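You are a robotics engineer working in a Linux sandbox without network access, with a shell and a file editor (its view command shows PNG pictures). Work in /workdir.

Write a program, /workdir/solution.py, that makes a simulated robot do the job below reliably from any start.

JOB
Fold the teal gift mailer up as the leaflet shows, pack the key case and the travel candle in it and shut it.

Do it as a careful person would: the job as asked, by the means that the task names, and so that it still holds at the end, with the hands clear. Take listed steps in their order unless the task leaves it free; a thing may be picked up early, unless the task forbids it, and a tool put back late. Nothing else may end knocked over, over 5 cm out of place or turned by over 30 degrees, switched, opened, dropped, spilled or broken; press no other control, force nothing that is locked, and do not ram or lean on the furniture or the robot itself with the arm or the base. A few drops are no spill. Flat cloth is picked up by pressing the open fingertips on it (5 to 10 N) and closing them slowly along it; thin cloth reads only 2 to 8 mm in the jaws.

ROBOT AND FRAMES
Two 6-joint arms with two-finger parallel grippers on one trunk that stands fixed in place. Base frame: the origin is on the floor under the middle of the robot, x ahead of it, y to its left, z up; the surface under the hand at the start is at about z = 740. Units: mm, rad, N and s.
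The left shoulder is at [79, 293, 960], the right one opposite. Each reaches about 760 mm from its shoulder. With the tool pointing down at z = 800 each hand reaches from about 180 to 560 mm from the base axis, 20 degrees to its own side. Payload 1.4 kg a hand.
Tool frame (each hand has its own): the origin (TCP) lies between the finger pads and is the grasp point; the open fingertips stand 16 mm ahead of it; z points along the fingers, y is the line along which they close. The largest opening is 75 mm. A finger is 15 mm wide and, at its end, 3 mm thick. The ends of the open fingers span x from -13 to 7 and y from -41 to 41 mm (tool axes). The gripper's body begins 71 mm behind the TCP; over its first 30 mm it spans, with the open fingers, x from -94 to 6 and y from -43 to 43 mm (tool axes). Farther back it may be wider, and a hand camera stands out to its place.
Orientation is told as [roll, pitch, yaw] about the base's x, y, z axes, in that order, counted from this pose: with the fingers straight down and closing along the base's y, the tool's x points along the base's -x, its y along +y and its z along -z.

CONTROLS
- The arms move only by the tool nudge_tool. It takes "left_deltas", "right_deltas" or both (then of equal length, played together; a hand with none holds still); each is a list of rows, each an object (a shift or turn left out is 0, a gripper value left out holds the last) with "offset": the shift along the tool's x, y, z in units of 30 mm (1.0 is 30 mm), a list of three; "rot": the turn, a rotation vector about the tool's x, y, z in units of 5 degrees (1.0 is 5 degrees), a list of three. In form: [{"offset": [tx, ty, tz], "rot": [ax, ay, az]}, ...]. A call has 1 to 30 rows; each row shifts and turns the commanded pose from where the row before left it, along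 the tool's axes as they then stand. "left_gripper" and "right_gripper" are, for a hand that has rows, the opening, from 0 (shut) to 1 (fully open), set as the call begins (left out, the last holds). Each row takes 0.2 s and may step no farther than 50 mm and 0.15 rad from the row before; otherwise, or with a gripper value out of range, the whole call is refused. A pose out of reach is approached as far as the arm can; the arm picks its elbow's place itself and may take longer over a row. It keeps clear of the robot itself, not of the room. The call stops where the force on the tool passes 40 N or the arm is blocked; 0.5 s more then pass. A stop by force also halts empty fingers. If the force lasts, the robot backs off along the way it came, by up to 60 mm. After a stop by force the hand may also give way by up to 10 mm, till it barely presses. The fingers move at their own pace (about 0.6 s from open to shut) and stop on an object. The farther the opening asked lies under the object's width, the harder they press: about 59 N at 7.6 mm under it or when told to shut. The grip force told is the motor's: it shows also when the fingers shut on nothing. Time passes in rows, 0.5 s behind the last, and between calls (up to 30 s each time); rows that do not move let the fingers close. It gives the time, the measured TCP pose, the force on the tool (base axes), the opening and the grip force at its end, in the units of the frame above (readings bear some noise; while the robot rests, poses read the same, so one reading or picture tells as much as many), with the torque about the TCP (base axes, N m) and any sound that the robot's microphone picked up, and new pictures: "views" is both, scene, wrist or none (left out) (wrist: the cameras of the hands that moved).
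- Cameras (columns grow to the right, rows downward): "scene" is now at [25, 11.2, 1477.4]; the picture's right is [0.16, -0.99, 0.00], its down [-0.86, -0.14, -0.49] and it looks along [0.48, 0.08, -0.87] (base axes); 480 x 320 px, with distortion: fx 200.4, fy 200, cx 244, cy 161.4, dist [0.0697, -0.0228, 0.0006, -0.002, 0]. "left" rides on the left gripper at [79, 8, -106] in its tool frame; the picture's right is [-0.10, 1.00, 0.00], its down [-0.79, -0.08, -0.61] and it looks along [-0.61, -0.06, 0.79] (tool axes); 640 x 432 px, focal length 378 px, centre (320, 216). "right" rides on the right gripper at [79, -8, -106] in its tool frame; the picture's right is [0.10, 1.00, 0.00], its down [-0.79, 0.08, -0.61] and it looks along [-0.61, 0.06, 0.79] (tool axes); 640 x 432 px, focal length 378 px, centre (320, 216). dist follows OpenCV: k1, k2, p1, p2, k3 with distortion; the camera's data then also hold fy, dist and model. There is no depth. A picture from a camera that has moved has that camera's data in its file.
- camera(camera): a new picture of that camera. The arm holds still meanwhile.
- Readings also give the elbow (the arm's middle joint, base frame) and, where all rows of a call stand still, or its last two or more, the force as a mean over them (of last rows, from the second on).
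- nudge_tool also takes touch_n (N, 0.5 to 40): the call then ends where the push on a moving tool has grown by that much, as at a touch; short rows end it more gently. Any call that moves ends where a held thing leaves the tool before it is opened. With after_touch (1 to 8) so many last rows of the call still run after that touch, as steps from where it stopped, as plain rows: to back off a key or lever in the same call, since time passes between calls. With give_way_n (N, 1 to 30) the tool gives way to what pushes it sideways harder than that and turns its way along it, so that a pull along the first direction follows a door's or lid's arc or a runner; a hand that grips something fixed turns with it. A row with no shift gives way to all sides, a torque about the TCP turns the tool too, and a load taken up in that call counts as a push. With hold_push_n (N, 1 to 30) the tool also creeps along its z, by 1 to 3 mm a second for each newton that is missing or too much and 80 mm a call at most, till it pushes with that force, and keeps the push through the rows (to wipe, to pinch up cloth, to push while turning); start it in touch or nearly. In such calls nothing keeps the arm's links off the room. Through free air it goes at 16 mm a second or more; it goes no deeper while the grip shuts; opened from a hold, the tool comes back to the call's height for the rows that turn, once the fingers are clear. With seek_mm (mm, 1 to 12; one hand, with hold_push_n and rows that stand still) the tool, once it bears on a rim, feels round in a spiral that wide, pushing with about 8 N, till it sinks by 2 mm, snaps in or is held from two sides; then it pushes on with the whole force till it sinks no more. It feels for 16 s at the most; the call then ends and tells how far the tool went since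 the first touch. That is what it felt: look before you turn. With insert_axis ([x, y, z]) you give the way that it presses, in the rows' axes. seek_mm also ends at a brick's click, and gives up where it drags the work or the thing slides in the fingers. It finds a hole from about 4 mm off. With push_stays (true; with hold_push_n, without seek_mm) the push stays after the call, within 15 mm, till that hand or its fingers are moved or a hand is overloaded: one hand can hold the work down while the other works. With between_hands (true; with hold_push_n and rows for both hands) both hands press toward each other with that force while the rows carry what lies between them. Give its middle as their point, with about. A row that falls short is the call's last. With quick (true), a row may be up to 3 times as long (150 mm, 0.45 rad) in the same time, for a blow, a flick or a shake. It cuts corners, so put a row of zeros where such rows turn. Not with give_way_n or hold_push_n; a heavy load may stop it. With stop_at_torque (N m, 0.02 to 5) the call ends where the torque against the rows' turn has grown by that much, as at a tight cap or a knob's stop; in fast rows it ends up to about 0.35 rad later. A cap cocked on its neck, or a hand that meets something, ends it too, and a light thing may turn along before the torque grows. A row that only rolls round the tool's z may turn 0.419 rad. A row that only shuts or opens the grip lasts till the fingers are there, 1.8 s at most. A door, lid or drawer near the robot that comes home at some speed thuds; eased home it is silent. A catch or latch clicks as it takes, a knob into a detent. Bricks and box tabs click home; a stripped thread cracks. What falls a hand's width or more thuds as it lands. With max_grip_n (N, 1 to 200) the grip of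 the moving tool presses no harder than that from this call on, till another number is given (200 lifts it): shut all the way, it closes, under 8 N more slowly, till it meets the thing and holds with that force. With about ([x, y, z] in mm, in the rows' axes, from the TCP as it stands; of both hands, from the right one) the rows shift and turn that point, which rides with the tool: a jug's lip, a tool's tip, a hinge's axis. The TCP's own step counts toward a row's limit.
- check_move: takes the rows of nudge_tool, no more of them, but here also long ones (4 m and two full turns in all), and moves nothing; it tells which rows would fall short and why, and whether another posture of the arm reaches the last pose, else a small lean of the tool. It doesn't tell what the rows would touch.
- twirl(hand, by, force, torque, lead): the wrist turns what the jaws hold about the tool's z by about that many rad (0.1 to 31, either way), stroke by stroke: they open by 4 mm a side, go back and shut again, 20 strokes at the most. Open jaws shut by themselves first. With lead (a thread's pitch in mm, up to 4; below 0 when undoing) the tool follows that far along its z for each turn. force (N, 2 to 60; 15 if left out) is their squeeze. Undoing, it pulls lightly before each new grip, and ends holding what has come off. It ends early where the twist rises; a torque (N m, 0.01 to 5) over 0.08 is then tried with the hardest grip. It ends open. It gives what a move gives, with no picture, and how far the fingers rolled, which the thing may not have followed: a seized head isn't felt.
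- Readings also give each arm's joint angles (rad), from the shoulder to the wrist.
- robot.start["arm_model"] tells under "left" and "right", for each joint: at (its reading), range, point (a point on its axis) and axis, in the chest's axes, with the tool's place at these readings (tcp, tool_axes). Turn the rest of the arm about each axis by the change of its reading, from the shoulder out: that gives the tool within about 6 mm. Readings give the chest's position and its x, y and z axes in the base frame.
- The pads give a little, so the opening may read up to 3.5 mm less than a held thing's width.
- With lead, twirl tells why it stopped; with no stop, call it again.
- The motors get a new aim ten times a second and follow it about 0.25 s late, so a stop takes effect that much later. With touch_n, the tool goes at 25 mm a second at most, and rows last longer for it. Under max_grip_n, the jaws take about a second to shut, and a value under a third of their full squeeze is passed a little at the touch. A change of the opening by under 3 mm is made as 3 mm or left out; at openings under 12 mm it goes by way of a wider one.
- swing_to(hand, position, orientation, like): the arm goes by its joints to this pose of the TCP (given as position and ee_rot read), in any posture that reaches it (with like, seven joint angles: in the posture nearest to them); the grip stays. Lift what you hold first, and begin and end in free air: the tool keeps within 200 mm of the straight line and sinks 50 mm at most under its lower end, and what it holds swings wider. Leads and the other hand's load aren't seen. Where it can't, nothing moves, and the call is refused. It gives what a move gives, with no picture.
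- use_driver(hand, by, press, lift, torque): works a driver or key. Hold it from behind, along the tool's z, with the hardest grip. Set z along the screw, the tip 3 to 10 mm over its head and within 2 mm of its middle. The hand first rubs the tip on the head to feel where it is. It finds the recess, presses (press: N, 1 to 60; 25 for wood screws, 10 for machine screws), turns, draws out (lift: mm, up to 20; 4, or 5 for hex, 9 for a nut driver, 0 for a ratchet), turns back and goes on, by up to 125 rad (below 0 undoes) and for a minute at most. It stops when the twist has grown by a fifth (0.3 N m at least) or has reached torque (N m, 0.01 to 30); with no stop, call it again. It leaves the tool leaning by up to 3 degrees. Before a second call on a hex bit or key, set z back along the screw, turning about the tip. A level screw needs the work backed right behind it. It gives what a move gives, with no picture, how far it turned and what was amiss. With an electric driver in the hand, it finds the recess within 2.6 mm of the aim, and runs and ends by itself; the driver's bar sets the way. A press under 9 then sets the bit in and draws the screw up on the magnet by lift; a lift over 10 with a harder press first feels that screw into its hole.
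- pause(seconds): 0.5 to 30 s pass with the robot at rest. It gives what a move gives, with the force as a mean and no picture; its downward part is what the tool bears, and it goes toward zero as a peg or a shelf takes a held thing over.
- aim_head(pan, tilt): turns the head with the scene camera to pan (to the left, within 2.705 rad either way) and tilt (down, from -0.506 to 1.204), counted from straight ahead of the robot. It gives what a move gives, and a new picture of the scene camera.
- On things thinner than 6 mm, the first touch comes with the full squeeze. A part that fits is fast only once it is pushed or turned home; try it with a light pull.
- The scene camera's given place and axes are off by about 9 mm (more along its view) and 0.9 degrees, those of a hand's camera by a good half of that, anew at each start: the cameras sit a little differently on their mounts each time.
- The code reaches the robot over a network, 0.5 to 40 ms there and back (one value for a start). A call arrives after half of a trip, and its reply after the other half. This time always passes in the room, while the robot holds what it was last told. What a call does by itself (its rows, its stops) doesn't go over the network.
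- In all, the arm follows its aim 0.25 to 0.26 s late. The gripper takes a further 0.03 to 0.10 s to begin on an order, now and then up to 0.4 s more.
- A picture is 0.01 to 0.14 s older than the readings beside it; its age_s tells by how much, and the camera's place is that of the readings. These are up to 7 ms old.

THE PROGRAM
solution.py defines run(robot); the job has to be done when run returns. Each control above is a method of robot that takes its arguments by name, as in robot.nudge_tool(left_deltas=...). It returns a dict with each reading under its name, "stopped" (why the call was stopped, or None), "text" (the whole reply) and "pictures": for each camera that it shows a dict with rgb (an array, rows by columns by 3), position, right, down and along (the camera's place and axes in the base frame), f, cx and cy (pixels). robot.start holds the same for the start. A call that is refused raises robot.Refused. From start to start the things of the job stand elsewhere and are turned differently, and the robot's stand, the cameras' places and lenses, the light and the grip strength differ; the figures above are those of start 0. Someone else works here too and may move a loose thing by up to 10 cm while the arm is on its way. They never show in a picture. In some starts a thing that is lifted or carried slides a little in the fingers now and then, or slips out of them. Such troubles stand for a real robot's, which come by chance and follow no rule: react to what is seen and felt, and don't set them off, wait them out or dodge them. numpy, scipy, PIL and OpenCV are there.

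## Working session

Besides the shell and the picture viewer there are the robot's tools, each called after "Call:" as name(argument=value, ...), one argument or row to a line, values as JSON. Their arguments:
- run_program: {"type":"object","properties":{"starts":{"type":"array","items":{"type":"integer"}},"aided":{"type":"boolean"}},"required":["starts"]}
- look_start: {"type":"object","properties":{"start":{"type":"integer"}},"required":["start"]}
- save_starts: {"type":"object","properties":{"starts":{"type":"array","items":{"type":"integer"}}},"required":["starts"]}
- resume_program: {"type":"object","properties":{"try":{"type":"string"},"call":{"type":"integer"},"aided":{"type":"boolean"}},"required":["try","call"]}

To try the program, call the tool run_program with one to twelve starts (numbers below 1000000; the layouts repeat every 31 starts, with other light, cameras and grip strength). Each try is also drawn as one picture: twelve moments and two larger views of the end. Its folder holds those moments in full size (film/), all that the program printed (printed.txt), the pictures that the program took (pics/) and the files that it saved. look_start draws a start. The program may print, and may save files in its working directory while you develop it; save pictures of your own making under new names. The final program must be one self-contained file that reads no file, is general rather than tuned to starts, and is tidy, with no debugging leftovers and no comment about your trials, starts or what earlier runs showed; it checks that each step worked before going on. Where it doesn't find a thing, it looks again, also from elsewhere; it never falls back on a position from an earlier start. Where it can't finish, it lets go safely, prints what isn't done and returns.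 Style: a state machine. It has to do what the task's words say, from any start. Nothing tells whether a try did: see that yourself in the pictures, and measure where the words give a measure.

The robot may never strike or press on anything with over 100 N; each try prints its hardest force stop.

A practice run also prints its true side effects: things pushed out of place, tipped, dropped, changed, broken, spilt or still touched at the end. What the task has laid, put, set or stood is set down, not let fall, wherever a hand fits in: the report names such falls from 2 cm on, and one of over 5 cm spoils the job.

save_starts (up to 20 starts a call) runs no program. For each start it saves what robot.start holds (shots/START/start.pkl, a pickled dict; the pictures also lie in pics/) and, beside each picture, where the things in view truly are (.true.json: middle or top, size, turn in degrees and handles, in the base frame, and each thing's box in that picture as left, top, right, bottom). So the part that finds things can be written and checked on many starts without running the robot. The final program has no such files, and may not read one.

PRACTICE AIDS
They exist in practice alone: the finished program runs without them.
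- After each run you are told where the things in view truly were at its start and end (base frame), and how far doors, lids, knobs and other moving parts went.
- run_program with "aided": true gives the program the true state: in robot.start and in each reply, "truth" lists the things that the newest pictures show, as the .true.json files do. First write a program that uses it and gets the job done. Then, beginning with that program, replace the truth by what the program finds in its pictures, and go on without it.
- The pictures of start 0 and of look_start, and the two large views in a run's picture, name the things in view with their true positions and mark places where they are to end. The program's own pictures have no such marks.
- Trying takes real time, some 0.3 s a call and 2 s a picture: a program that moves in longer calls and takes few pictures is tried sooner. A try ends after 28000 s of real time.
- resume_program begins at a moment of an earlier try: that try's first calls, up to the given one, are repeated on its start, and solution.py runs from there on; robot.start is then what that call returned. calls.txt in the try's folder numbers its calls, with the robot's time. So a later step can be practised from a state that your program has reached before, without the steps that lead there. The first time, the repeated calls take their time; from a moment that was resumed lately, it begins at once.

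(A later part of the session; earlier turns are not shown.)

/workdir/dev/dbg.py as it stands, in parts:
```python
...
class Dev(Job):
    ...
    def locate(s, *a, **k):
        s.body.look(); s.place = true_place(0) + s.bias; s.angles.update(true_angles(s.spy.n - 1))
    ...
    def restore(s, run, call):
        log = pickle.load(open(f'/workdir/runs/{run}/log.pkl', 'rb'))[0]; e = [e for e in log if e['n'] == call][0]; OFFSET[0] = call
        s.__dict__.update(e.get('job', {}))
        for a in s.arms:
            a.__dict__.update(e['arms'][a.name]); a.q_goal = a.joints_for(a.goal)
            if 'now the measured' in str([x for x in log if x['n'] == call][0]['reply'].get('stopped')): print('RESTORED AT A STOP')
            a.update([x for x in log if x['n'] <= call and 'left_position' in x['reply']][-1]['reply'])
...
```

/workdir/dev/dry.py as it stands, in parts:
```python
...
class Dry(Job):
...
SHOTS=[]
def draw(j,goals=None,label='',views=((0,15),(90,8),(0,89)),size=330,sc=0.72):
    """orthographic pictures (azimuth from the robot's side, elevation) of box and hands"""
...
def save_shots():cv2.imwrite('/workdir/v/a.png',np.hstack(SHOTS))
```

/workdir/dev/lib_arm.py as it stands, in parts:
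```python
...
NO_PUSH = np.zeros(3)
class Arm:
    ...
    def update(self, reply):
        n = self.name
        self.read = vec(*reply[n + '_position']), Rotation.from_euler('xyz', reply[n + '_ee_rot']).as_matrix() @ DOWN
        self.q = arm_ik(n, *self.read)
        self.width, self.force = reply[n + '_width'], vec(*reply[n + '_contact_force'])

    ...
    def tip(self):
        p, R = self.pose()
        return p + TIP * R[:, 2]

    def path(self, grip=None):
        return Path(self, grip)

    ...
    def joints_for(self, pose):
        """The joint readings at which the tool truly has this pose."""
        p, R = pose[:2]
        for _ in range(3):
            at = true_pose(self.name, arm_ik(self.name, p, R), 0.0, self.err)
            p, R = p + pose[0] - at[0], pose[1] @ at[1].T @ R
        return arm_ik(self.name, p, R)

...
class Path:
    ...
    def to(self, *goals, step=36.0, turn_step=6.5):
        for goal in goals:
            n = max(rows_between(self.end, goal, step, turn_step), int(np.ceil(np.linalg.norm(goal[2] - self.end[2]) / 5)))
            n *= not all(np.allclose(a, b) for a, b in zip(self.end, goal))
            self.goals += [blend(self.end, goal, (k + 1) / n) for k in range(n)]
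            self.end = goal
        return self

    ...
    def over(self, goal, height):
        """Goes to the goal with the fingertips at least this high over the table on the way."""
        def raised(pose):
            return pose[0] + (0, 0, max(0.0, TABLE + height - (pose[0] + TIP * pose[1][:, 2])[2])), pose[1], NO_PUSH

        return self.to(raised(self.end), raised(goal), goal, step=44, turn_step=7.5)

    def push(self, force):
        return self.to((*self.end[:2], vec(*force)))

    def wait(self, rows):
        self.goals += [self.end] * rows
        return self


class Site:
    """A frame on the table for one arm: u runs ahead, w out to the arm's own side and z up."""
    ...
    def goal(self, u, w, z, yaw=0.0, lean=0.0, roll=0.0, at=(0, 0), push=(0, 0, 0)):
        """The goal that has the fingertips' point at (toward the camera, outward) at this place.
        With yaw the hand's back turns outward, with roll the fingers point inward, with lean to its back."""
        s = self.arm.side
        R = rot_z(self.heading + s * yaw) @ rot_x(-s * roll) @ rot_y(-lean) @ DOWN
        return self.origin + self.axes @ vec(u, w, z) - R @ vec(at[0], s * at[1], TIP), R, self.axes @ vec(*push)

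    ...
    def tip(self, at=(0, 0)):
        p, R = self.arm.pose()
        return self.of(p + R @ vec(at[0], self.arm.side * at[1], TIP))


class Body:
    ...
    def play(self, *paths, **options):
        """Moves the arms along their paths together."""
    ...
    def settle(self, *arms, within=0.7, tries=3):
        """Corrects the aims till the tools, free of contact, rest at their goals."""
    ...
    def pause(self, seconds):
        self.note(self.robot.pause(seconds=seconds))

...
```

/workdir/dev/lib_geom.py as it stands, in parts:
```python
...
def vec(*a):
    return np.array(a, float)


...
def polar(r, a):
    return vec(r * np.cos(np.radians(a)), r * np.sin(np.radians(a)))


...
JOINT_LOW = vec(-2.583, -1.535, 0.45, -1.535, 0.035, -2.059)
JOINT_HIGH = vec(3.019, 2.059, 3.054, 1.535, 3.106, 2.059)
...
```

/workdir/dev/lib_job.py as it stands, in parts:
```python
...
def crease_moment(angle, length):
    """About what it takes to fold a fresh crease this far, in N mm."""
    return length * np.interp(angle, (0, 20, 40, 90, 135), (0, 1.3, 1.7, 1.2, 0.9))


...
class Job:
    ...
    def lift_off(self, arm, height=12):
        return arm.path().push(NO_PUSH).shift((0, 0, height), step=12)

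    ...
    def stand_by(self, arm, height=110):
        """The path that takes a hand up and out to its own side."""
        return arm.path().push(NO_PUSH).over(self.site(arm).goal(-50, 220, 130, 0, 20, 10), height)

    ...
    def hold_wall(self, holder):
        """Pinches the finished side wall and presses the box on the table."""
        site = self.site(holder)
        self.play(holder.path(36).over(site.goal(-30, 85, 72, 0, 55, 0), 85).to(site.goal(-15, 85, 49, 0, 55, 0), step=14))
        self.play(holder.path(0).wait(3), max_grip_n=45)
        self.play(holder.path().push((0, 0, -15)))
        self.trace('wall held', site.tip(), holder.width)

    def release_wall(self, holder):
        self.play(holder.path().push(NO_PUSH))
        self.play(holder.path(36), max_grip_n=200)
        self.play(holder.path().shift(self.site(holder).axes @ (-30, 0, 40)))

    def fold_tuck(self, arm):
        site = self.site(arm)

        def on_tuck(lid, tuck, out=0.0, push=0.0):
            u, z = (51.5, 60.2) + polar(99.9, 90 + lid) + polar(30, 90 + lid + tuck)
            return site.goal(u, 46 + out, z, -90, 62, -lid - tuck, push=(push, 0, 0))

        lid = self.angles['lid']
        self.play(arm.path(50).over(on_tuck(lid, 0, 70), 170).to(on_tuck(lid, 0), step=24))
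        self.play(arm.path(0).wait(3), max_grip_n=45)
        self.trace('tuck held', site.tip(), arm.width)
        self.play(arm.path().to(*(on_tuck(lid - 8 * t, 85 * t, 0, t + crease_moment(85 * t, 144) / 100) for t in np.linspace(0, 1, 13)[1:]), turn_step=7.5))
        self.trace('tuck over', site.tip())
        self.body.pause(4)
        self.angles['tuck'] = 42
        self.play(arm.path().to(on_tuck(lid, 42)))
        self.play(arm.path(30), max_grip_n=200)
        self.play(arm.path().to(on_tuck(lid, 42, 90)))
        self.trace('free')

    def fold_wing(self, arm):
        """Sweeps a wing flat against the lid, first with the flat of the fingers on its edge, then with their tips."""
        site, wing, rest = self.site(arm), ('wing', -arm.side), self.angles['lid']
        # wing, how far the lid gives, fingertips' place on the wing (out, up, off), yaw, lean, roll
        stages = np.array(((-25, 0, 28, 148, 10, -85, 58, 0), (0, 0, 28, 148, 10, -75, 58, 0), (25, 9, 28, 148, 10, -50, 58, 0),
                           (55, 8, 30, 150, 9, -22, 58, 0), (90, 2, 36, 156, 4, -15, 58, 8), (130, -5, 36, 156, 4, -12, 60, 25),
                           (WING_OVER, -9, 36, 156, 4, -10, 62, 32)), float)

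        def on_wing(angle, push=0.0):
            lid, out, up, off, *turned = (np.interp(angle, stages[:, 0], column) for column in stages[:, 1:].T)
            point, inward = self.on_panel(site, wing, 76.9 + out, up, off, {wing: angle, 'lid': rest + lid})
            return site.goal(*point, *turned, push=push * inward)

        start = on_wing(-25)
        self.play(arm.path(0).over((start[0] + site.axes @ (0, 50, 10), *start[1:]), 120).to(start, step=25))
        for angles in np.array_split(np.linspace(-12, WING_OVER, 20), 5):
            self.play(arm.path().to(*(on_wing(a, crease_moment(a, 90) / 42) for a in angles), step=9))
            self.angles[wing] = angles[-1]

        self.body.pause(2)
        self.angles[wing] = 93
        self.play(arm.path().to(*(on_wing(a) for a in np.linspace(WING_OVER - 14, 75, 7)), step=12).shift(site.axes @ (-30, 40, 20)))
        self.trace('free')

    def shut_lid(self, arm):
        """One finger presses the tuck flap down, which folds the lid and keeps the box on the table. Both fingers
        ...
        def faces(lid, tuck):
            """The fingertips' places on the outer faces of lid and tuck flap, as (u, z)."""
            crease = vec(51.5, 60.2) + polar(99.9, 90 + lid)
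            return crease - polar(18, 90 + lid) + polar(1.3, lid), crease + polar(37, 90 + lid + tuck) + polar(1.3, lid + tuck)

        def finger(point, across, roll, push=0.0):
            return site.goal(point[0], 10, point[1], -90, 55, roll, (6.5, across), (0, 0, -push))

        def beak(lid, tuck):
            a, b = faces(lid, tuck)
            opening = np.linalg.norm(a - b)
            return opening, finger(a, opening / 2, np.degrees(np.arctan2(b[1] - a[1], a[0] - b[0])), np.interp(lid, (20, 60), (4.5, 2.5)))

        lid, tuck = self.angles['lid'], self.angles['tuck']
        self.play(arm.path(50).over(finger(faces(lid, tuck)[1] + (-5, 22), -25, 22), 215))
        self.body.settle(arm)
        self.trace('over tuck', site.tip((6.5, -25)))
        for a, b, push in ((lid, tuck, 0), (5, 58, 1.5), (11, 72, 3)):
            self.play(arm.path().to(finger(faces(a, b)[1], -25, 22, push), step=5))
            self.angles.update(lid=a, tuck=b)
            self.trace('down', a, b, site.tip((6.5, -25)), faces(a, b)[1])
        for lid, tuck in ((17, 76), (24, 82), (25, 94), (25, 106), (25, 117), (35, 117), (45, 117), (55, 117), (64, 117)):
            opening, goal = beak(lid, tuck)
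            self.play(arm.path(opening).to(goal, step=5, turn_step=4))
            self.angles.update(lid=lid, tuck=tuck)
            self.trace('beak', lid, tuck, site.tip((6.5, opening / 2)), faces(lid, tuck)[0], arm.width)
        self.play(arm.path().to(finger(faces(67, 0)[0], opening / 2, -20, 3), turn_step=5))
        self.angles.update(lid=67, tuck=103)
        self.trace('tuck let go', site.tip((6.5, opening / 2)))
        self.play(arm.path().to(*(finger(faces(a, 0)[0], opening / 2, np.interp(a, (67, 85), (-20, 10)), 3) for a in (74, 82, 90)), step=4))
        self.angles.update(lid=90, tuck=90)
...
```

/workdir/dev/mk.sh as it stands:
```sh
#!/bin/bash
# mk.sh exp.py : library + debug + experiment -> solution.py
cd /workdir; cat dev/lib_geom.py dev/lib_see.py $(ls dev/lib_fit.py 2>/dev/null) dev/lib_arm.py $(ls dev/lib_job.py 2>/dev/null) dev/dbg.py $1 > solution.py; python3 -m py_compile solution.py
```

```bash
cd /workdir; cat > /tmp/t2.py <<'E'
exec(open('/workdir/dev/dry.py').read())
class D(Dry):
    def trace(s,label,*m):
        Dry.trace(s,label,*m)
        if label in WANT: draw(s,label=label)
WANT=sys.argv[1].split(',') if len(sys.argv)>1 else []
j=D((431,1.5,-89)); j.angles.update(front=90,back=90)
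for s in (1,-1): j.angles.update({('outer',s):90,('top',s):80,('inner',s):99,('front ear',s):90,('back ear',s):90})
j.verbose=False;j.play(j.stand_by(j.left),j.stand_by(j.right));j.verbose=True
j.angles.update({('wing',1):87,('wing',-1):87,'tuck':43,'lid':-1.2})
j.shut_lid(j.right)
if SHOTS:save_shots()
E
python3 /tmp/t2.py "over tuck,down" | head -40; python3 - <<'E'
import pickle,numpy as np
log=pickle.load(open('/workdir/runs/061_start29/log.pkl','rb'))[0]
e=[e for e in log if e['n']==232][0]
np.set_printoptions(precision=2,suppress=True,linewidth=170)
print(e['arms']['right']['err']); print(e['job']['angles'], e['job']['place'])
E
```

```text
   n=15 R JOINT3 -0.20@13
-- over tuck 5
   n=5 R JOINT3 0.02@0 tu:tip 1@4
-- down 6
   n=5 R li:tip 2@4 tu:tip -4@3
-- down 8
   n=4 R li:tip -1@3 tu:tip -4@3
-- down 9
   n=3 R li:tip -3@2 tu:tip -2@1
-- beak 10
   n=3 R li:tip -3@2 tu:tip -3@2
-- beak 11
   n=3 R li:tip -1@2 tu:tip -1@0
-- beak 12
   n=3 R li:tip -1@0 tu:tip -3@2
-- beak 13
   n=3 R li:tip -1@0 tu:tip -3@2
-- beak 14
   n=4 R li:tip -3@0 tu:tip -3@0
-- beak 16
   n=4 R li:tip -3@0 tu:tip -3@0
-- beak 17
   n=4 R li:tip -3@0 tu:tip -3@0
-- beak 18
   n=4 R JOINT4 0.11@3 fr:tip 6@3 li:fing -3@1 tu:tip -3@3
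-- beak 20
   n=9 R fr:tip 7@0 li:tip -2@8 tu:tip 2@0
-- tuck let go 22
   n=8 R li:fing -6@6 tu:rail -2@7 wR:rail 7@7
-- shut 24
   n=3 R li:tip 1@0
-- pressed 25
[-0.25 -0.3   0.04 -1.32 -0.87 -0.56  0.29 -0.37  1.01  0.06  0.07  0.06 -2.67 -0.29 -1.89 -0.56 -0.42 -0.4   0.21  0.53 -0.36  0.07 -0.03]
{'front': 89.4, 'back': 89.2, 'lid': -1.1, 'tuck': 42, ('outer', 1): 89.6, ('top', 1): 80.4, ('inner', 1): 98.8, ('front ear', 1): 89.4, ('back ear', 1): 89.4, ('wing', 1): 90, ('outer', -1): 89.7, ('top', -1): 80.5, ('inner', -1): 99.8, ('front ear', -1): 89.5, ('back ear', -1): 89.5, ('wing', -1): 86.9} [430.33   0.95 -89.19]
```

```bash
cd /workdir; python3 - <<'E'
s=open('dev/lib_job.py').read()
s=s.replace('''    def release_wall(self, holder):
''','''    def slide_box(self, holder, to):
        """Slides the box by the wall that the holder pinches."""
        self.place = vec(*to, -90)
        site = self.site(holder)
        self.play(holder.path().push(NO_PUSH).to(site.goal(-15, 85, 50, 0, 55, 0), step=10).push((0, 0, -15)))

    def release_wall(self, holder):
''')
open('dev/lib_job.py','w').write(s)
E
cat > dev/x.py <<'E'
def experiment(j):
    j.restore('061_start29', 232); j.only = ('li', 'tu', 'wL', 'wR', 'ba')
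    j.locate()
    j.hold_wall(j.left); j.slide_box(j.left, (385, 0)); j.release_wall(j.left); j.play(j.stand_by(j.left))
    j.locate(); j.trace('moved')
    j.shut_lid(j.right)
    j.play(j.lift_off(j.right, 30)); j.trace('off')
    j.play(j.stand_by(j.right)); j.body.pause(3); j.locate(); j.trace('end')
E
sed -i 's/^j.shut_lid/j.hold_wall(j.left); j.slide_box(j.left, (385, 0)); j.release_wall(j.left); j.play(j.stand_by(j.left));j.shut_lid/' /tmp/t2.py; python3 /tmp/t2.py "over tuck,down" | head -30; dev/mk.sh dev/x.py
```

```text
   n=8 L fr:fing 2@7
   n=3 L fr:fing 2@0 oL:tip -4@0 tL:tip -4@0 iL:tip -4@0 feL:tip -1@0
   n=3 L CAMX 211 fr:fing 2@0 oL:tip -4@0 tL:tip -4@0 iL:tip -4@0 feL:tip -1@0
-- wall held 5
   n=11 L CAMX 174 fr:fing 3@7 oL:tip -4@5 tL:tip -4@5 iL:tip -4@6 feL:tip -2@6 beL:tip -3@0 wL:fing -8@0
   n=3 L CAMX 192 fr:fing 3@0 oL:tip -4@0 tL:tip -4@0 iL:tip -4@0 feL:tip -1@0
   n=1 L fr:fing 3@0
   n=2 L WRISTX 217 CAMX 197
   n=6 L CAMX 197
   n=15 R
-- over tuck 16
   n=5 R tu:tip 1@4
-- down 18
   n=5 R li:tip 2@4 tu:tip -4@3
-- down 19
   n=4 R li:tip -1@3 tu:tip -4@3
-- down 20
   n=3 R li:tip -3@2 tu:tip -2@1
-- beak 21
   n=3 R li:tip -3@2 tu:tip -3@2
-- beak 23
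   n=3 R li:tip -1@2 tu:tip -1@0
-- beak 24
   n=3 R li:tip -1@0 tu:tip -3@2
-- beak 25
   n=3 R li:tip -1@0 tu:tip -3@2
-- beak 26
   n=4 R li:tip -3@0 tu:tip -3@0
-- beak 27
   n=4 R li:tip -3@0 tu:tip -3@0
```

```bash
cd /workdir; for p in "408, -40" "410, -70" ; do sed "s/(385, 0)/($p)/" /tmp/t2.py > /tmp/t3.py; python3 /tmp/t3.py "over tuck,down" | grep -E "JOINT|CAMX|WRIST"; echo; done
```

```text
   n=3 L CAMX 211 fr:fing 2@0 oL:tip -4@0 tL:tip -4@0 iL:tip -4@0 feL:tip -1@0
   n=11 L CAMX 197 fr:fing 3@7 oL:tip -4@7 tL:tip -4@7 iL:tip -4@7 feL:tip -1@7
   n=3 L CAMX 215 fr:fing 3@0 oL:tip -4@0 tL:tip -4@0 iL:tip -4@0 feL:tip -1@0
   n=2 L CAMX 220
   n=6 L CAMX 220
   n=4 R JOINT4 -0.06@3 fr:tip 6@3 li:fing -3@1 tu:tip -3@3
   n=9 R JOINT4 0.09@0 fr:tip 7@0 li:tip -2@8 tu:tip 2@0

   n=3 L CAMX 211 fr:fing 2@0 oL:tip -4@0 tL:tip -4@0 iL:tip -4@0 feL:tip -1@0
   n=14 L CAMX 201 fr:fing 3@10 oL:tip -4@10 tL:tip -4@10 iL:tip -4@10 feL:tip -1@10
   n=3 L CAMX 218 fr:fing 3@0 oL:tip -4@0 tL:tip -4@0 iL:tip -4@0 feL:tip -1@0
   n=15 R JOINT4 0.06@13
   n=5 R JOINT4 0.11@0 tu:tip 1@4
   n=4 R JOINT4 -0.09@3 fr:tip 6@3 li:fing -3@1 tu:tip -3@3
   n=9 R JOINT4 0.08@0 fr:tip 7@0 li:tip -2@8 tu:tip 2@0
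```

```bash
cd /workdir; python3 - <<'E'
s=open('dev/lib_job.py').read()
s=s.replace("return site.goal(point[0], 10, point[1], -90, 55, roll, (6.5, across), (0, 0, -push))","return site.goal(point[0], 10, point[1], -90, np.interp(roll, (-60, -25), (44, 55)), roll, (6.5, across), (0, 0, -push))")
open('dev/lib_job.py','w').write(s)
E
sed "s/(385, 0)/(405, -20)/" /tmp/t2.py > /tmp/t3.py; python3 /tmp/t3.py "beak" | tail -32; sed -i 's/(385, 0)/(405, -20)/' dev/x.py; dev/mk.sh dev/x.py; python3 -c "
import cv2;im=cv2.imread('v/a.png');print(im.shape);cv2.imwrite('v/a.png',cv2.resize(im,None,fx=0.6,fy=0.6,interpolation=cv2.INTER_AREA))"
```

```text
   n=15 R
-- over tuck 16
   n=5 R tu:tip 1@4
-- down 17
   n=5 R li:tip 2@4 tu:tip -4@3
-- down 19
   n=4 R li:tip -1@3 tu:tip -4@3
-- down 20
   n=3 R li:tip -3@2 tu:tip -2@1
-- beak 21
   n=3 R li:tip -3@2 tu:tip -3@2
-- beak 22
   n=3 R li:tip -1@2 tu:tip -1@0
-- beak 23
   n=3 R li:tip -1@0 tu:tip -3@2
-- beak 25
   n=3 R li:tip -1@0 tu:tip -3@2
-- beak 26
   n=4 R li:tip -3@0 tu:tip -3@0
-- beak 27
   n=4 R li:tip -3@0 tu:tip -3@0
-- beak 28
   n=4 R li:tip -3@0 tu:tip -3@0
-- beak 30
   n=4 R JOINT4 0.14@3 fr:tip 6@3 li:tip -3@0 tu:tip -3@3
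-- beak 31
   n=9 R fr:tip 7@0 li:tip -2@8 tu:tip 2@0
-- tuck let go 33
   n=8 R li:fing -6@6 tu:rail -2@7 wR:rail 7@7
-- shut 35
   n=3 R li:tip 1@0
-- pressed 36
(990, 2970, 3)
```

View /workdir/v/a.png

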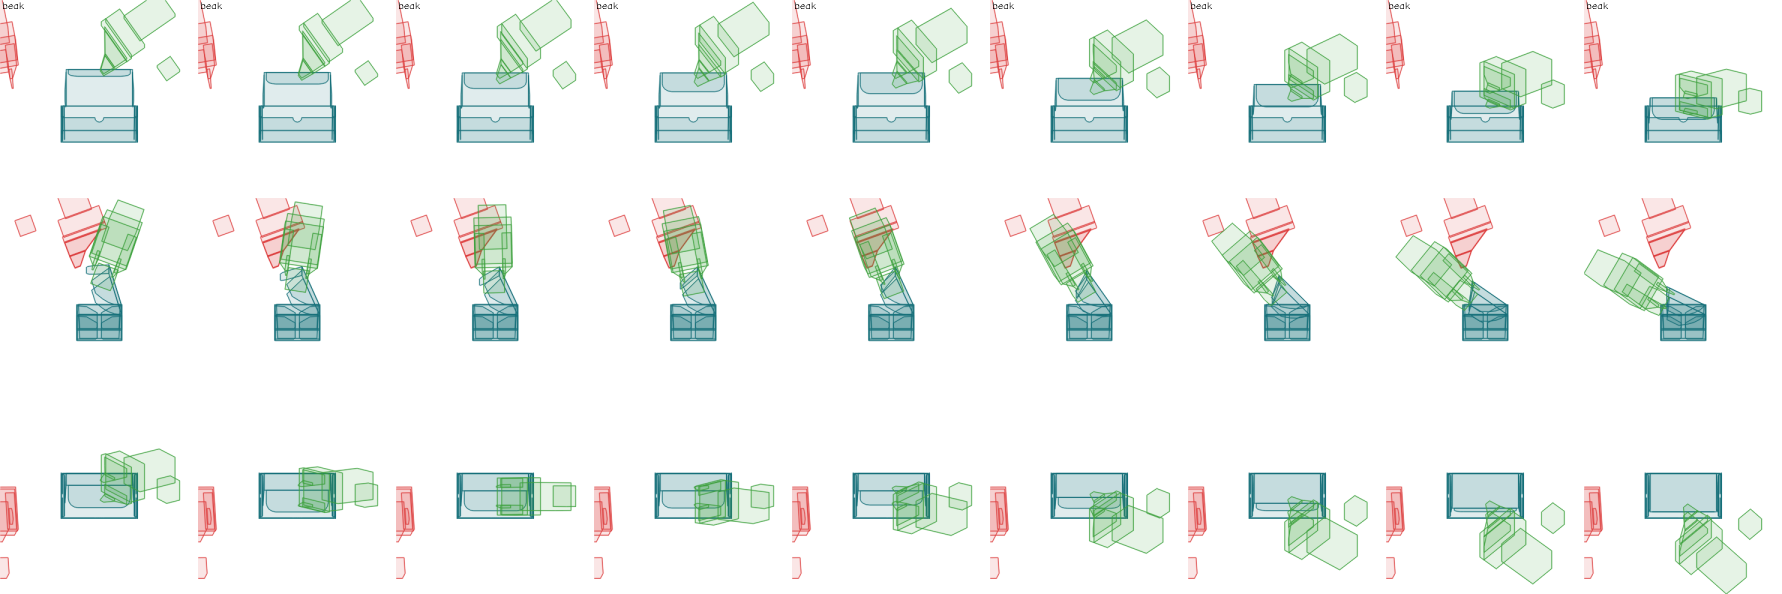

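Call:
resume_program(
  try="runs/061_start29",
  call=232,
  aided=true,
)

```text
start 29: the program ran to its end; ended at 545 s after 33 calls; force stops 0; side effects: none; picture: runs/065_start29/film.png
truly, at the start (base frame, mm): teal gift mailer middle [440.0, 5.0, 741.0], turned 9.0 degrees; key case middle [272.0, 291.0, 748.0], turned 137.0 degrees; teal gift mailer inside top [440.0, 9.0, 743.0], turned 9.0 degrees; travel candle middle [431.0, -344.0, 749.0], turned -137.0 degrees; teal gift mailer left lid wing middle [318.0, 149.0, 741.0], turned to 0.0 degrees (shut 90.0, open 0.0); teal gift mailer lid middle [416.0, 164.0, 741.0], turned to -0.0 degrees (shut 90.0, open 0.0); teal gift mailer left front ear middle [346.0, -90.0, 741.0], turned to -0.0 degrees (shut 90.0, open 0.0); teal gift mailer tuck flap middle [404.0, 238.0, 741.0], turned to -0.0 degrees (shut 90.0, open 0.0); teal gift mailer left back ear middle [322.0, 67.0, 741.0], turned to 0.0 degrees (shut 90.0, open 0.0); teal gift mailer back wall middle [428.0, 85.0, 741.0], turned to -0.0 degrees (shut 90.0, open 0.0); teal gift mailer front wall middle [452.0, -75.0, 741.0], turned to 0.0 degrees (shut 90.0, open 0.0); teal gift mailer left outer wall middle [324.0, -13.0, 741.0], turned to -0.0 degrees (shut 90.0, open 0.0); teal gift mailer left wall top middle [291.0, -18.0, 741.0], turned to -0.0 degrees (shut 90.0, open 0.0); teal gift mailer right lid wing middle [513.0, 179.0, 741.0], turned to 0.0 degrees (shut 90.0, open 0.0); teal gift mailer left inner wall middle [259.0, -23.0, 741.0], turned to -0.0 degrees (shut 90.0, open 0.0); teal gift mailer right back ear middle [534.0, 100.0, 741.0], turned to 0.0 degrees (shut 90.0, open 0.0)
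truly, at the end (base frame, mm): teal gift mailer middle [458.0, -15.0, 741.0], turned -84.0 degrees; key case middle [454.0, 14.0, 751.0], turned -173.0 degrees; teal gift mailer inside top [462.0, -14.0, 743.0], turned -84.0 degrees; travel candle middle [450.0, -44.0, 752.0], turned -130.0 degrees; teal gift mailer left lid wing middle [449.0, 62.0, 819.0], turned to 87.9 degrees (shut 90.0, open 0.0); teal gift mailer left wall top middle [449.0, 70.0, 801.0], turned to 81.1 degrees (shut 90.0, open 0.0); teal gift mailer left front ear middle [420.0, 67.0, 770.0], turned to 89.4 degrees (shut 90.0, open 0.0); teal gift mailer left outer wall middle [449.0, 73.0, 771.0], turned to 89.6 degrees (shut 90.0, open 0.0); teal gift mailer right lid wing middle [465.0, -92.0, 819.0], turned to 87.9 degrees (shut 90.0, open 0.0); teal gift mailer right front ear middle [438.0, -103.0, 770.0], turned to 89.4 degrees (shut 90.0, open 0.0); teal gift mailer right wall top middle [467.0, -100.0, 801.0], turned to 80.4 degrees (shut 90.0, open 0.0); teal gift mailer left inner wall middle [450.0, 66.0, 773.0], turned to 98.1 degrees (shut 90.0, open 0.0); teal gift mailer right outer wall middle [467.0, -103.0, 771.0], turned to 89.6 degrees (shut 90.0, open 0.0); teal gift mailer right inner wall middle [466.0, -96.0, 773.0], turned to 98.8 degrees (shut 90.0, open 0.0); teal gift mailer tuck flap middle [410.0, -20.0, 866.0], turned to 48.0 degrees (shut 90.0, open 0.0); teal gift mailer lid middle [472.0, -13.0, 834.0], turned to 45.9 degrees (shut 90.0, open 0.0)
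truly, parts that move: teal gift mailer left lid wing turns from 90 (shut) to 0 (open) degrees: 0 at the start, 0 to 88.8 on the way, 87.9 at the end; teal gift mailer lid turns from 90 (shut) to 0 (open) degrees: -0 at the start, -1.2 to 81.5 on the way, 45.9 at the end; teal gift mailer left front ear turns from 90 (shut) to 0 (open) degrees: -0 at the start, -0 to 89.5 on the way, 89.4 at the end; teal gift mailer tuck flap turns from 90 (shut) to 0 (open) degrees: -0 at the start, -0 to 69.9 on the way, 48 at the end; teal gift mailer left back ear turns from 90 (shut) to 0 (open) degrees: 0 at the start, 0 to 0 on the way, 0 at the end; teal gift mailer back wall turns from 90 (shut) to 0 (open) degrees: -0 at the start, -0 to 91.3 on the way, 91.3 at the end; teal gift mailer front wall turns from 90 (shut) to 0 (open) degrees: 0 at the start, 0 to 89.5 on the way, 89.5 at the end; teal gift mailer left outer wall turns from 90 (shut) to 0 (open) degrees: -0 at the start, -0 to 89.7 on the way, 89.6 at the end
236 502s wall held [-18.4  83.6  45. ] 8.7 ba=89 tu=43 wL=87 wR=87 | [427.8  -2.  -89.2] 
242 510s moved tu=43 wL=87 wR=87 | [406.9 -22.1 -89.3] 
246 516s over tuck [ 24.3  10.2 209. ] ba=89 tu=43 wL=87 wR=87 | [406.9 -22.1 -89.4] 
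247 517s down -0.9 43.3 [ 28.3  10.1 192.7] [ 29.1 188.3] ba=89 tu=44 wL=87 wR=87 | [406.9 -22.1 -89.4] 
248 519s down 5 58 [ 13.2  12.3 172.6] [ 10.4 177.7] ba=91 li=8 tu=53 wL=87 wR=87 | [406.7 -22.2 -89.2] 
249 520s down 11 72 [ -2.6  12.2 160.4] [ -4.1 164.1] ba=91 li=16 tu=65 wL=87 wR=87 | [406.8 -22.2 -89.3] 
250 521s beak 17 76 [ 25.   13.7 129.9] [ 28.8 138.9] 46.2 ba=91 li=27 tu=68 wL=87 wR=87 | [406.8 -22.2 -89.3] 
251 522s beak 24 82 [ 12.7  14.4 125.1] [ 19.4 135.5] 46.2 ba=91 li=37 tu=68 wL=87 wR=87 | [406.8 -22.2 -89.3] 
252 523s beak 25 94 [  4.7  14.6 121.8] [ 18.1 135. ] 42.3 ba=91 li=43 tu=68 wL=88 wR=88 | [408.6 -22.  -89. ] 
253 524s beak 25 106 [  3.7  15.9 115.9] [ 18.1 135. ] 38.4 ba=91 li=48 tu=70 wL=88 wR=88 | [423.  -21.8 -86.1] 
254 526s beak 25 117 [  1.2  17.  112.4] [ 18.1 135. ] 35.4 ba=91 li=53 tu=69 wL=88 wR=88 | [428.  -21.8 -84.9] 
255 527s beak 35 117 [ -6.9  17.7 105.5] [  5.6 128. ] 35.4 ba=91 li=59 tu=68 wL=88 wR=88 | [429.  -21.3 -84.9] 
256 528s beak 45 117 [-14.6  16.6 100.7] [ -5.5 119. ] 35.4 ba=91 li=64 tu=65 wL=88 wR=88 | [430.7 -21.  -84.6] 
257 530s beak 55 117 [-22.3  15.3  89. ] [-14.8 108.2] 35.4 ba=91 li=71 tu=65 wL=88 wR=88 | [431.  -21.  -84.7] 
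258 531s beak 64 117 [-26.8  14.9  78.1] [-21.5  97.3] 35.4 ba=91 li=77 tu=64 wL=89 wR=89 | [431.3 -20.8 -85. ] 
259 533s tuck let go [-32.2  15.9  80.9] li=66 tu=53 wL=88 wR=88 | [446.  -18.7 -82.1] 
260 536s shut [-34.4  15.   53.6] li=79 tu=56 wL=89 wR=89 | [446.  -18.7 -82.1] 
261 537s pressed [-38.5  23.5  40.4] li=82 tu=56 wL=89 wR=89 | [447.2 -19.4 -81.9] 
262 538s off li=60 tu=55 wL=88 wR=88 | [458.1 -14.7 -84.1] 
265 545s end li=46 tu=48 wL=88 wR=88 | [458.1 -14.9 -84.2]
```

```bash
cd /workdir
cat > /tmp/t4.py <<'E'
exec(open('/workdir/dev/dry.py').read())
j=Dry((427,0,-90)); arm=j.right
for place in [(x,y,h) for x in (405,430,460,490) for y in (-40,0,60,120) for h in (-90,-75,-105)]:
    site=Site(arm,place,place[2]+90); best=[]
    for lean in (62,70,76,82,87,92):
        ms=[]
        for t in np.linspace(0,1,12):
            lid,tuck=-8*t,108*t
            u,z=(51.5,60.2)+polar(99.9,90+lid)+polar(30,90+lid+tuck)
            g=site.goal(u,52,z,-90,lean,-lid-tuck); q=arm.joints_for(g); ms.append(np.minimum(q-JOINT_LOW,JOINT_HIGH-q))
        ms=np.array(ms);k,jn=np.unravel_index(ms.argmin(),ms.shape);best.append(f'{lean}:{ms.min():5.2f} J{jn+1}@{k:2d}')
    print(place,' '.join(best))
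E
python3 /tmp/t4.py
```

```text
(405, -40, -90) 62:-0.58 J4@11 70:-0.49 J4@11 76:-0.42 J4@11 82:-0.33 J4@11 87:-0.23 J4@11 92:-0.42 J4@ 5
(405, -40, -75) 62:-0.48 J4@11 70:-0.46 J4@11 76:-0.58 J4@11 82:-2.51 J4@10 87:-2.50 J4@10 92:-2.44 J4@10
(405, -40, -105) 62:-0.71 J4@11 70:-0.64 J4@11 76:-0.57 J4@11 82:-0.48 J4@11 87:-0.39 J4@11 92:-0.28 J4@11
(405, 0, -90) 62:-0.50 J4@11 70:-0.43 J4@11 76:-0.35 J4@11 82:-0.26 J4@11 87:-0.17 J4@11 92:-0.05 J4@ 8
(405, 0, -75) 62:-0.40 J4@11 70:-0.33 J4@11 76:-0.30 J4@11 82:-0.35 J4@11 87:-2.46 J4@10 92:-2.42 J4@10
(405, 0, -105) 62:-0.60 J4@11 70:-0.56 J4@11 76:-0.50 J4@11 82:-0.43 J4@11 87:-0.35 J4@11 92:-0.26 J4@11
(405, 60, -90) 62:-0.37 J4@11 70:-0.31 J4@11 76:-0.25 J4@11 82:-0.17 J4@11 87:-0.09 J4@11 92: 0.01 J4@11
(405, 60, -75) 62:-0.27 J4@11 70:-0.20 J4@11 76:-0.13 J4@11 82:-0.06 J4@11 87: 0.04 J4@11 92:-0.37 J4@ 5
(405, 60, -105) 62:-0.44 J4@11 70:-0.41 J4@11 76:-0.37 J4@11 82:-0.31 J4@11 87:-0.26 J4@11 92:-0.19 J4@11
(405, 120, -90) 62:-0.23 J4@11 70:-0.18 J4@11 76:-0.13 J4@11 82:-0.06 J4@11 87: 0.00 J4@11 92: 0.08 J4@11
(405, 120, -75) 62:-0.15 J4@11 70:-0.08 J4@11 76:-0.01 J4@11 82: 0.07 J4@11 87: 0.15 J5@ 0 92: 0.11 J5@11
(405, 120, -105) 62:-0.27 J4@11 70:-0.25 J4@11 76:-0.22 J4@11 82:-0.18 J4@11 87:-0.14 J4@11 92:-0.08 J4@11
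(430, -40, -90) 62:-0.48 J4@11 70:-0.40 J4@11 76:-0.32 J4@11 82:-0.24 J4@11 87:-0.14 J4@11 92:-0.39 J4@ 5
(430, -40, -75) 62:-0.40 J4@11 70:-0.39 J4@11 76:-0.53 J4@11 82:-2.42 J4@10 87:-2.39 J4@10 92:-2.31 J4@10
(430, -40, -105) 62:-0.59 J4@11 70:-0.53 J4@11 76:-0.46 J4@11 82:-0.38 J4@11 87:-0.29 J4@11 92:-0.19 J4@11
(430, 0, -90) 62:-0.41 J4@11 70:-0.34 J4@11 76:-0.26 J4@11 82:-0.18 J4@11 87:-0.09 J4@11 92: 0.01 J4@ 7
(430, 0, -75) 62:-0.31 J4@11 70:-0.26 J4@11 76:-0.23 J4@11 82:-0.32 J4@11 87:-2.35 J4@10 92:-2.28 J4@10
(430, 0, -105) 62:-0.51 J4@11 70:-0.46 J4@11 76:-0.40 J4@11 82:-0.33 J4@11 87:-0.26 J4@11 92:-0.17 J4@11
(430, 60, -90) 62:-0.30 J4@11 70:-0.23 J4@11 76:-0.17 J4@11 82:-0.09 J4@11 87:-0.02 J4@11 92: 0.09 J4@10
(430, 60, -75) 62:-0.20 J4@11 70:-0.13 J4@11 76:-0.06 J4@11 82: 0.01 J4@11 87: 0.03 J5@ 0 92:-0.73 J4@ 7
(430, 60, -105) 62:-0.36 J4@11 70:-0.33 J4@11 76:-0.29 J4@11 82:-0.23 J4@11 87:-0.17 J4@11 92:-0.10 J4@11
(430, 120, -90) 62:-0.16 J4@11 70:-0.11 J4@11 76:-0.06 J4@11 82: 0.01 J4@11 87: 0.07 J4@11 92: 0.16 J4@11
(430, 120, -75) 62:-0.08 J4@11 70:-0.01 J4@11 76: 0.06 J4@11 82: 0.14 J4@11 87: 0.13 J5@ 0 92: 0.09 J5@11
(430, 120, -105) 62:-0.21 J4@11 70:-0.19 J4@11 76:-0.16 J4@11 82:-0.11 J4@11 87:-0.07 J4@11 92:-0.01 J4@11
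(460, -40, -90) 62:-0.36 J4@11 70:-0.29 J4@11 76:-0.22 J4@11 82:-0.14 J4@11 87:-0.04 J4@11 92:-0.35 J4@ 5
(460, -40, -75) 62:-0.30 J4@11 70:-0.38 J4@ 0 76:-0.53 J4@ 0 82:-2.27 J4@10 87:-2.20 J4@10 92:-1.99 J4@ 9
(460, -40, -105) 62:-0.47 J4@11 70:-0.41 J4@11 76:-0.34 J4@11 82:-0.26 J4@11 87:-0.18 J4@11 92:-0.08 J4@11
(460, 0, -90) 62:-0.31 J4@11 70:-0.23 J4@11 76:-0.17 J4@11 82:-0.08 J4@11 87: 0.01 J4@11 92: 0.09 J4@ 6
(460, 0, -75) 62:-0.22 J4@11 70:-0.20 J3@ 0 76:-0.27 J4@ 0 82:-0.48 J4@ 0 87:-2.15 J4@10 92:-1.95 J4@10
(460, 0, -105) 62:-0.40 J4@11 70:-0.35 J4@11 76:-0.29 J4@11 82:-0.22 J4@11 87:-0.15 J4@11 92:-0.06 J4@11
(460, 60, -90) 62:-0.20 J4@11 70:-0.14 J4@11 76:-0.08 J4@11 82:-0.00 J4@11 87: 0.08 J4@11 92: 0.18 J4@10
(460, 60, -75) 62:-0.20 J3@ 0 70:-0.20 J3@ 0 76: 0.01 J3@ 0 82: 0.09 J4@11 87: 0.02 J5@ 0 92:-1.63 J4@ 9
(460, 60, -105) 62:-0.27 J4@11 70:-0.24 J4@11 76:-0.19 J4@11 82:-0.14 J4@11 87:-0.08 J4@11 92:-0.01 J4@11
(460, 120, -90) 62:-0.08 J4@11 70:-0.03 J4@11 76: 0.02 J4@11 82: 0.09 J4@11 87: 0.16 J4@11 92: 0.25 J4@11
(460, 120, -75) 62:-0.20 J3@ 0 70:-0.20 J3@ 0 76: 0.14 J4@11 82: 0.16 J5@ 0 87: 0.11 J5@ 0 92: 0.07 J5@10
(460, 120, -105) 62:-0.13 J4@11 70:-0.11 J4@11 76:-0.08 J4@11 82:-0.03 J4@11 87: 0.02 J4@11 92: 0.07 J4@11
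(490, -40, -90) 62:-0.26 J4@11 70:-0.19 J4@11 76:-0.12 J4@11 82:-0.04 J4@11 87: 0.05 J5@ 0 92:-0.32 J4@ 5
(490, -40, -75) 62:-0.28 J4@ 0 70:-0.39 J4@ 0 76:-0.53 J4@ 0 82:-2.00 J4@10 87:-1.94 J4@10 92:-1.95 J4@10
(490, -40, -105) 62:-0.36 J4@11 70:-0.30 J4@11 76:-0.23 J4@11 82:-0.16 J4@11 87:-0.08 J4@11 92: 0.02 J4@11
(490, 0, -90) 62:-0.21 J4@11 70:-0.14 J4@11 76:-0.07 J4@11 82: 0.01 J4@11 87: 0.10 J4@11 92: 0.08 J5@11
(490, 0, -75) 62:-0.20 J3@ 0 70:-0.20 J4@ 0 76:-0.30 J4@ 0 82:-0.52 J4@ 0 87:-1.94 J4@10 92:-1.95 J4@10
(490, 0, -105) 62:-0.30 J4@11 70:-0.24 J4@11 76:-0.19 J4@11 82:-0.12 J4@11 87:-0.05 J4@11 92: 0.03 J4@11
(490, 60, -90) 62:-0.11 J4@11 70:-0.05 J4@11 76: 0.01 J4@11 82: 0.09 J4@11 87: 0.17 J4@11 92: 0.22 J5@11
(490, 60, -75) 62:-0.20 J3@ 0 70:-0.20 J3@ 0 76:-0.20 J3@ 0 82:-0.20 J3@ 0 87:-0.20 J3@ 0 92:-1.78 J4@ 9
(490, 60, -105) 62:-0.18 J4@11 70:-0.15 J4@11 76:-0.10 J4@11 82:-0.05 J4@11 87: 0.01 J4@11 92: 0.08 J4@11
(490, 120, -90) 62:-0.00 J4@11 70: 0.05 J4@11 76: 0.11 J4@11 82: 0.18 J4@11 87: 0.25 J4@11 92: 0.30 J6@11
(490, 120, -75) 62:-0.20 J3@ 0 70:-0.20 J3@ 0 76:-0.20 J3@ 0 82:-0.20 J3@ 0 87: 0.09 J5@ 0 92: 0.04 J5@10
(490, 120, -105) 62:-0.06 J4@11 70:-0.03 J4@11 76: 0.01 J4@11 82: 0.05 J4@11 87: 0.10 J4@11 92: 0.16 J4@11
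```

```bash
cd /workdir; python3 - <<'E'
s=open('dev/lib_job.py').read()
a=s.index("    def fold_tuck(self, arm):"); b=s.index("    def fold_wing(self, arm):")
s=s[:a]+'''    def fold_tuck(self, arm):
        """Pinches the tuck flap from the side and turns it about its crease."""
        site = self.site(arm)

        def on_tuck(lid, tuck, out=0.0, push=0.0):
            u, z = (51.5, 60.2) + polar(99.9, 90 + lid) + polar(34, 90 + lid + tuck)
            return site.goal(u, 52 + out, z, -90, np.interp(lid + tuck, (0, 80), (72, 86)), -lid - tuck, push=(push, 0, 0))

        lid, tuck = self.angles['lid'], self.angles['tuck']
        self.play(arm.path(40).over(on_tuck(lid, tuck, 60), 170).to(on_tuck(lid, tuck), step=20))
        self.play(arm.path(0).wait(3), max_grip_n=45)
        self.trace('tuck held', site.tip(), arm.width)
        for part in np.array_split(np.linspace(tuck, 110, 16)[1:], 3):
            self.play(arm.path().to(*(on_tuck(lid - a / 11, a, 0, a / 85 + crease_moment(a, 144) / 100) for a in part), turn_step=7.5))
            self.angles.update(lid=lid - part[-1] / 11, tuck=part[-1])
            self.trace('tuck over', site.tip())
        self.body.pause(4)
        self.angles.update(lid=lid, tuck=56)
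        self.play(arm.path().to(*(on_tuck(lid - 10 * (1 - t), 110 - 54 * t) for t in np.linspace(0, 1, 9))))
        self.play(arm.path(24), max_grip_n=200)
        self.play(arm.path().to(on_tuck(lid, 56, 80)))
        self.trace('free')

'''+s[b:]
a=s.index("        lid, tuck = self.angles['lid'], self.angles['tuck']\n        self.play(arm.path(50).over(finger"); b=s.index("            opening, goal = beak(lid, tuck)")
s=s[:a]+'''        lid, tuck = self.angles['lid'], self.angles['tuck']
        self.play(arm.path(54).over(finger(faces(lid, tuck)[1] + (-5, 18), -27, 18), 205))
        self.body.settle(arm)
        self.trace('over tuck', site.tip((6.5, -27)))
        for a, b, push in ((lid, tuck, 0), (lid + 1, 75, 1), (lid + 2, 92, 2.5), (lid + 2, 108, 3.5)):
            self.play(arm.path().to(finger(faces(a, b)[1], -27, np.interp(b, (75, 108), (18, 8)), push), step=5))
            self.angles.update(lid=a, tuck=b)
            self.trace('down', a, b, site.tip((6.5, -27)), faces(a, b)[1])
        for lid, tuck in ((4, 116), (14, 116), (25, 116), (35, 116), (45, 116), (55, 116), (64, 116)):
'''+s[b:]
s=s.replace("crease + polar(37, 90 + lid + tuck)","crease + polar(40, 90 + lid + tuck)")
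open('dev/lib_job.py','w').write(s)
E
cat > /tmp/t2.py <<'E'
exec(open('/workdir/dev/dry.py').read())
class D(Dry):
    def trace(s,label,*m):
        Dry.trace(s,label,*m)
        if label in WANT: draw(s,label=label)
WANT=sys.argv[1].split(',') if len(sys.argv)>1 else []
j=D((431,1.5,-89)); j.angles.update(front=90,back=90)
for s in (1,-1): j.angles.update({('outer',s):90,('top',s):80,('inner',s):99,('front ear',s):90,('back ear',s):90})
j.verbose=False;j.play(j.stand_by(j.left),j.stand_by(j.right));j.verbose=True
j.angles.update({('wing',1):87,('wing',-1):87,'tuck':0,'lid':-1.2})
j.hold_wall(j.left); j.slide_box(j.left, (475, 90)); j.fold_tuck(j.right); j.play(j.stand_by(j.right)); j.slide_box(j.left, (405, -20));j.release_wall(j.left); j.play(j.stand_by(j.left))
j.shut_lid(j.right)
if SHOTS:save_shots()
E
python3 /tmp/t2.py "tuck held,tuck over"
```

```text
   n=8 L fr:fing 2@7
   n=3 L fr:fing 2@0 oL:tip -4@0 tL:tip -4@0 iL:tip -4@0 feL:tip -1@0
   n=3 L CAMX 211 fr:fing 2@0 oL:tip -4@0 tL:tip -4@0 iL:tip -4@0 feL:tip -1@0
-- wall held 5
   n=16 L fr:tip -4@9 oL:tip -4@12 tL:tip -4@12 iL:tip -4@12 feL:tip -1@12
   n=17 R
   n=3 R tu:tip -1@0
-- tuck held 14
   n=5 R tu:tip -3@0
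-- tuck over 16
   n=5 R tu:tip -3@0
-- tuck over 17
   n=5 R tu:tip -3@0 wR:tip -1@4
-- tuck over 19
   n=9 R li:tip 6@0 tu:tip -4@7 wR:tip -2@0
   n=1 R
   n=3 R
-- free 27
   n=19 R
   n=20 L CAMX 193 fr:fing 3@16 oL:tip -4@16 tL:tip -4@16 iL:tip -4@16 feL:tip -1@16 wL:rail 8@11
   n=3 L CAMX 211 fr:fing 3@0 oL:tip -4@0 tL:tip -4@0 iL:tip -4@0 feL:tip -1@0
   n=1 L fr:fing 3@0
   n=2 L CAMX 217
   n=6 L CAMX 217
   n=15 R
-- over tuck 43
   n=4 R tu:tip 0@3
-- down 45
   n=3 R tu:tip -3@2
-- down 46
   n=3 R li:tip 8@2 tu:tip -3@1
-- down 47
   n=2 R tu:tip -1@1
-- down 48
   n=3 R li:tip -4@2 tu:tip -4@2
-- beak 49
   n=4 R li:tip -3@0 tu:tip -3@0
-- beak 50
   n=4 R li:tip -4@0 tu:tip -4@0
-- beak 52
   n=4 R li:tip -3@0 tu:tip -3@0
-- beak 53
   n=4 R li:tip -3@0 tu:tip -3@0
-- beak 54
   n=4 R li:tip -3@0 tu:tip -3@0
-- beak 55
   n=4 R JOINT4 0.09@3 fr:tip 3@3 li:tip -3@0 tu:tip -3@3
-- beak 57
   n=9 R fr:tip 4@0 li:tip -2@8 tu:tip 2@0
-- tuck let go 59
   n=8 R li:fing -6@6 tu:rail -2@7 wR:rail 7@7
-- shut 61
   n=3 R li:tip 1@0
-- pressed 62
```

```bash
cd /workdir; python3 - <<'E'
s=open('dev/lib_job.py').read()
s=s.replace("def slide_box(self, holder, to):","def slide_box(self, holder, to, push=0.0):").replace("step=10).push((0, 0, -15)))","step=14).push((0, 0, -push)))")
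open('dev/lib_job.py','w').write(s)
E
cat > dev/x.py <<'E'
def experiment(j):
    j.restore('061_start29', 232); j.only = ('li', 'tu', 'wL', 'wR', 'ba')
    j.locate()
    j.hold_wall(j.left); j.slide_box(j.left, (475, 90), 15); j.locate(); j.fold_tuck(j.right); j.play(j.stand_by(j.right))
    j.slide_box(j.left, (402, -20)); j.release_wall(j.left); j.play(j.stand_by(j.left))
    j.locate(); j.trace('moved')
    j.shut_lid(j.right)
    j.play(j.lift_off(j.right, 30)); j.trace('off')
    j.play(j.stand_by(j.right)); j.body.pause(3); j.locate(); j.trace('end')
E
dev/mk.sh dev/x.py
```

```text
(no output)
```

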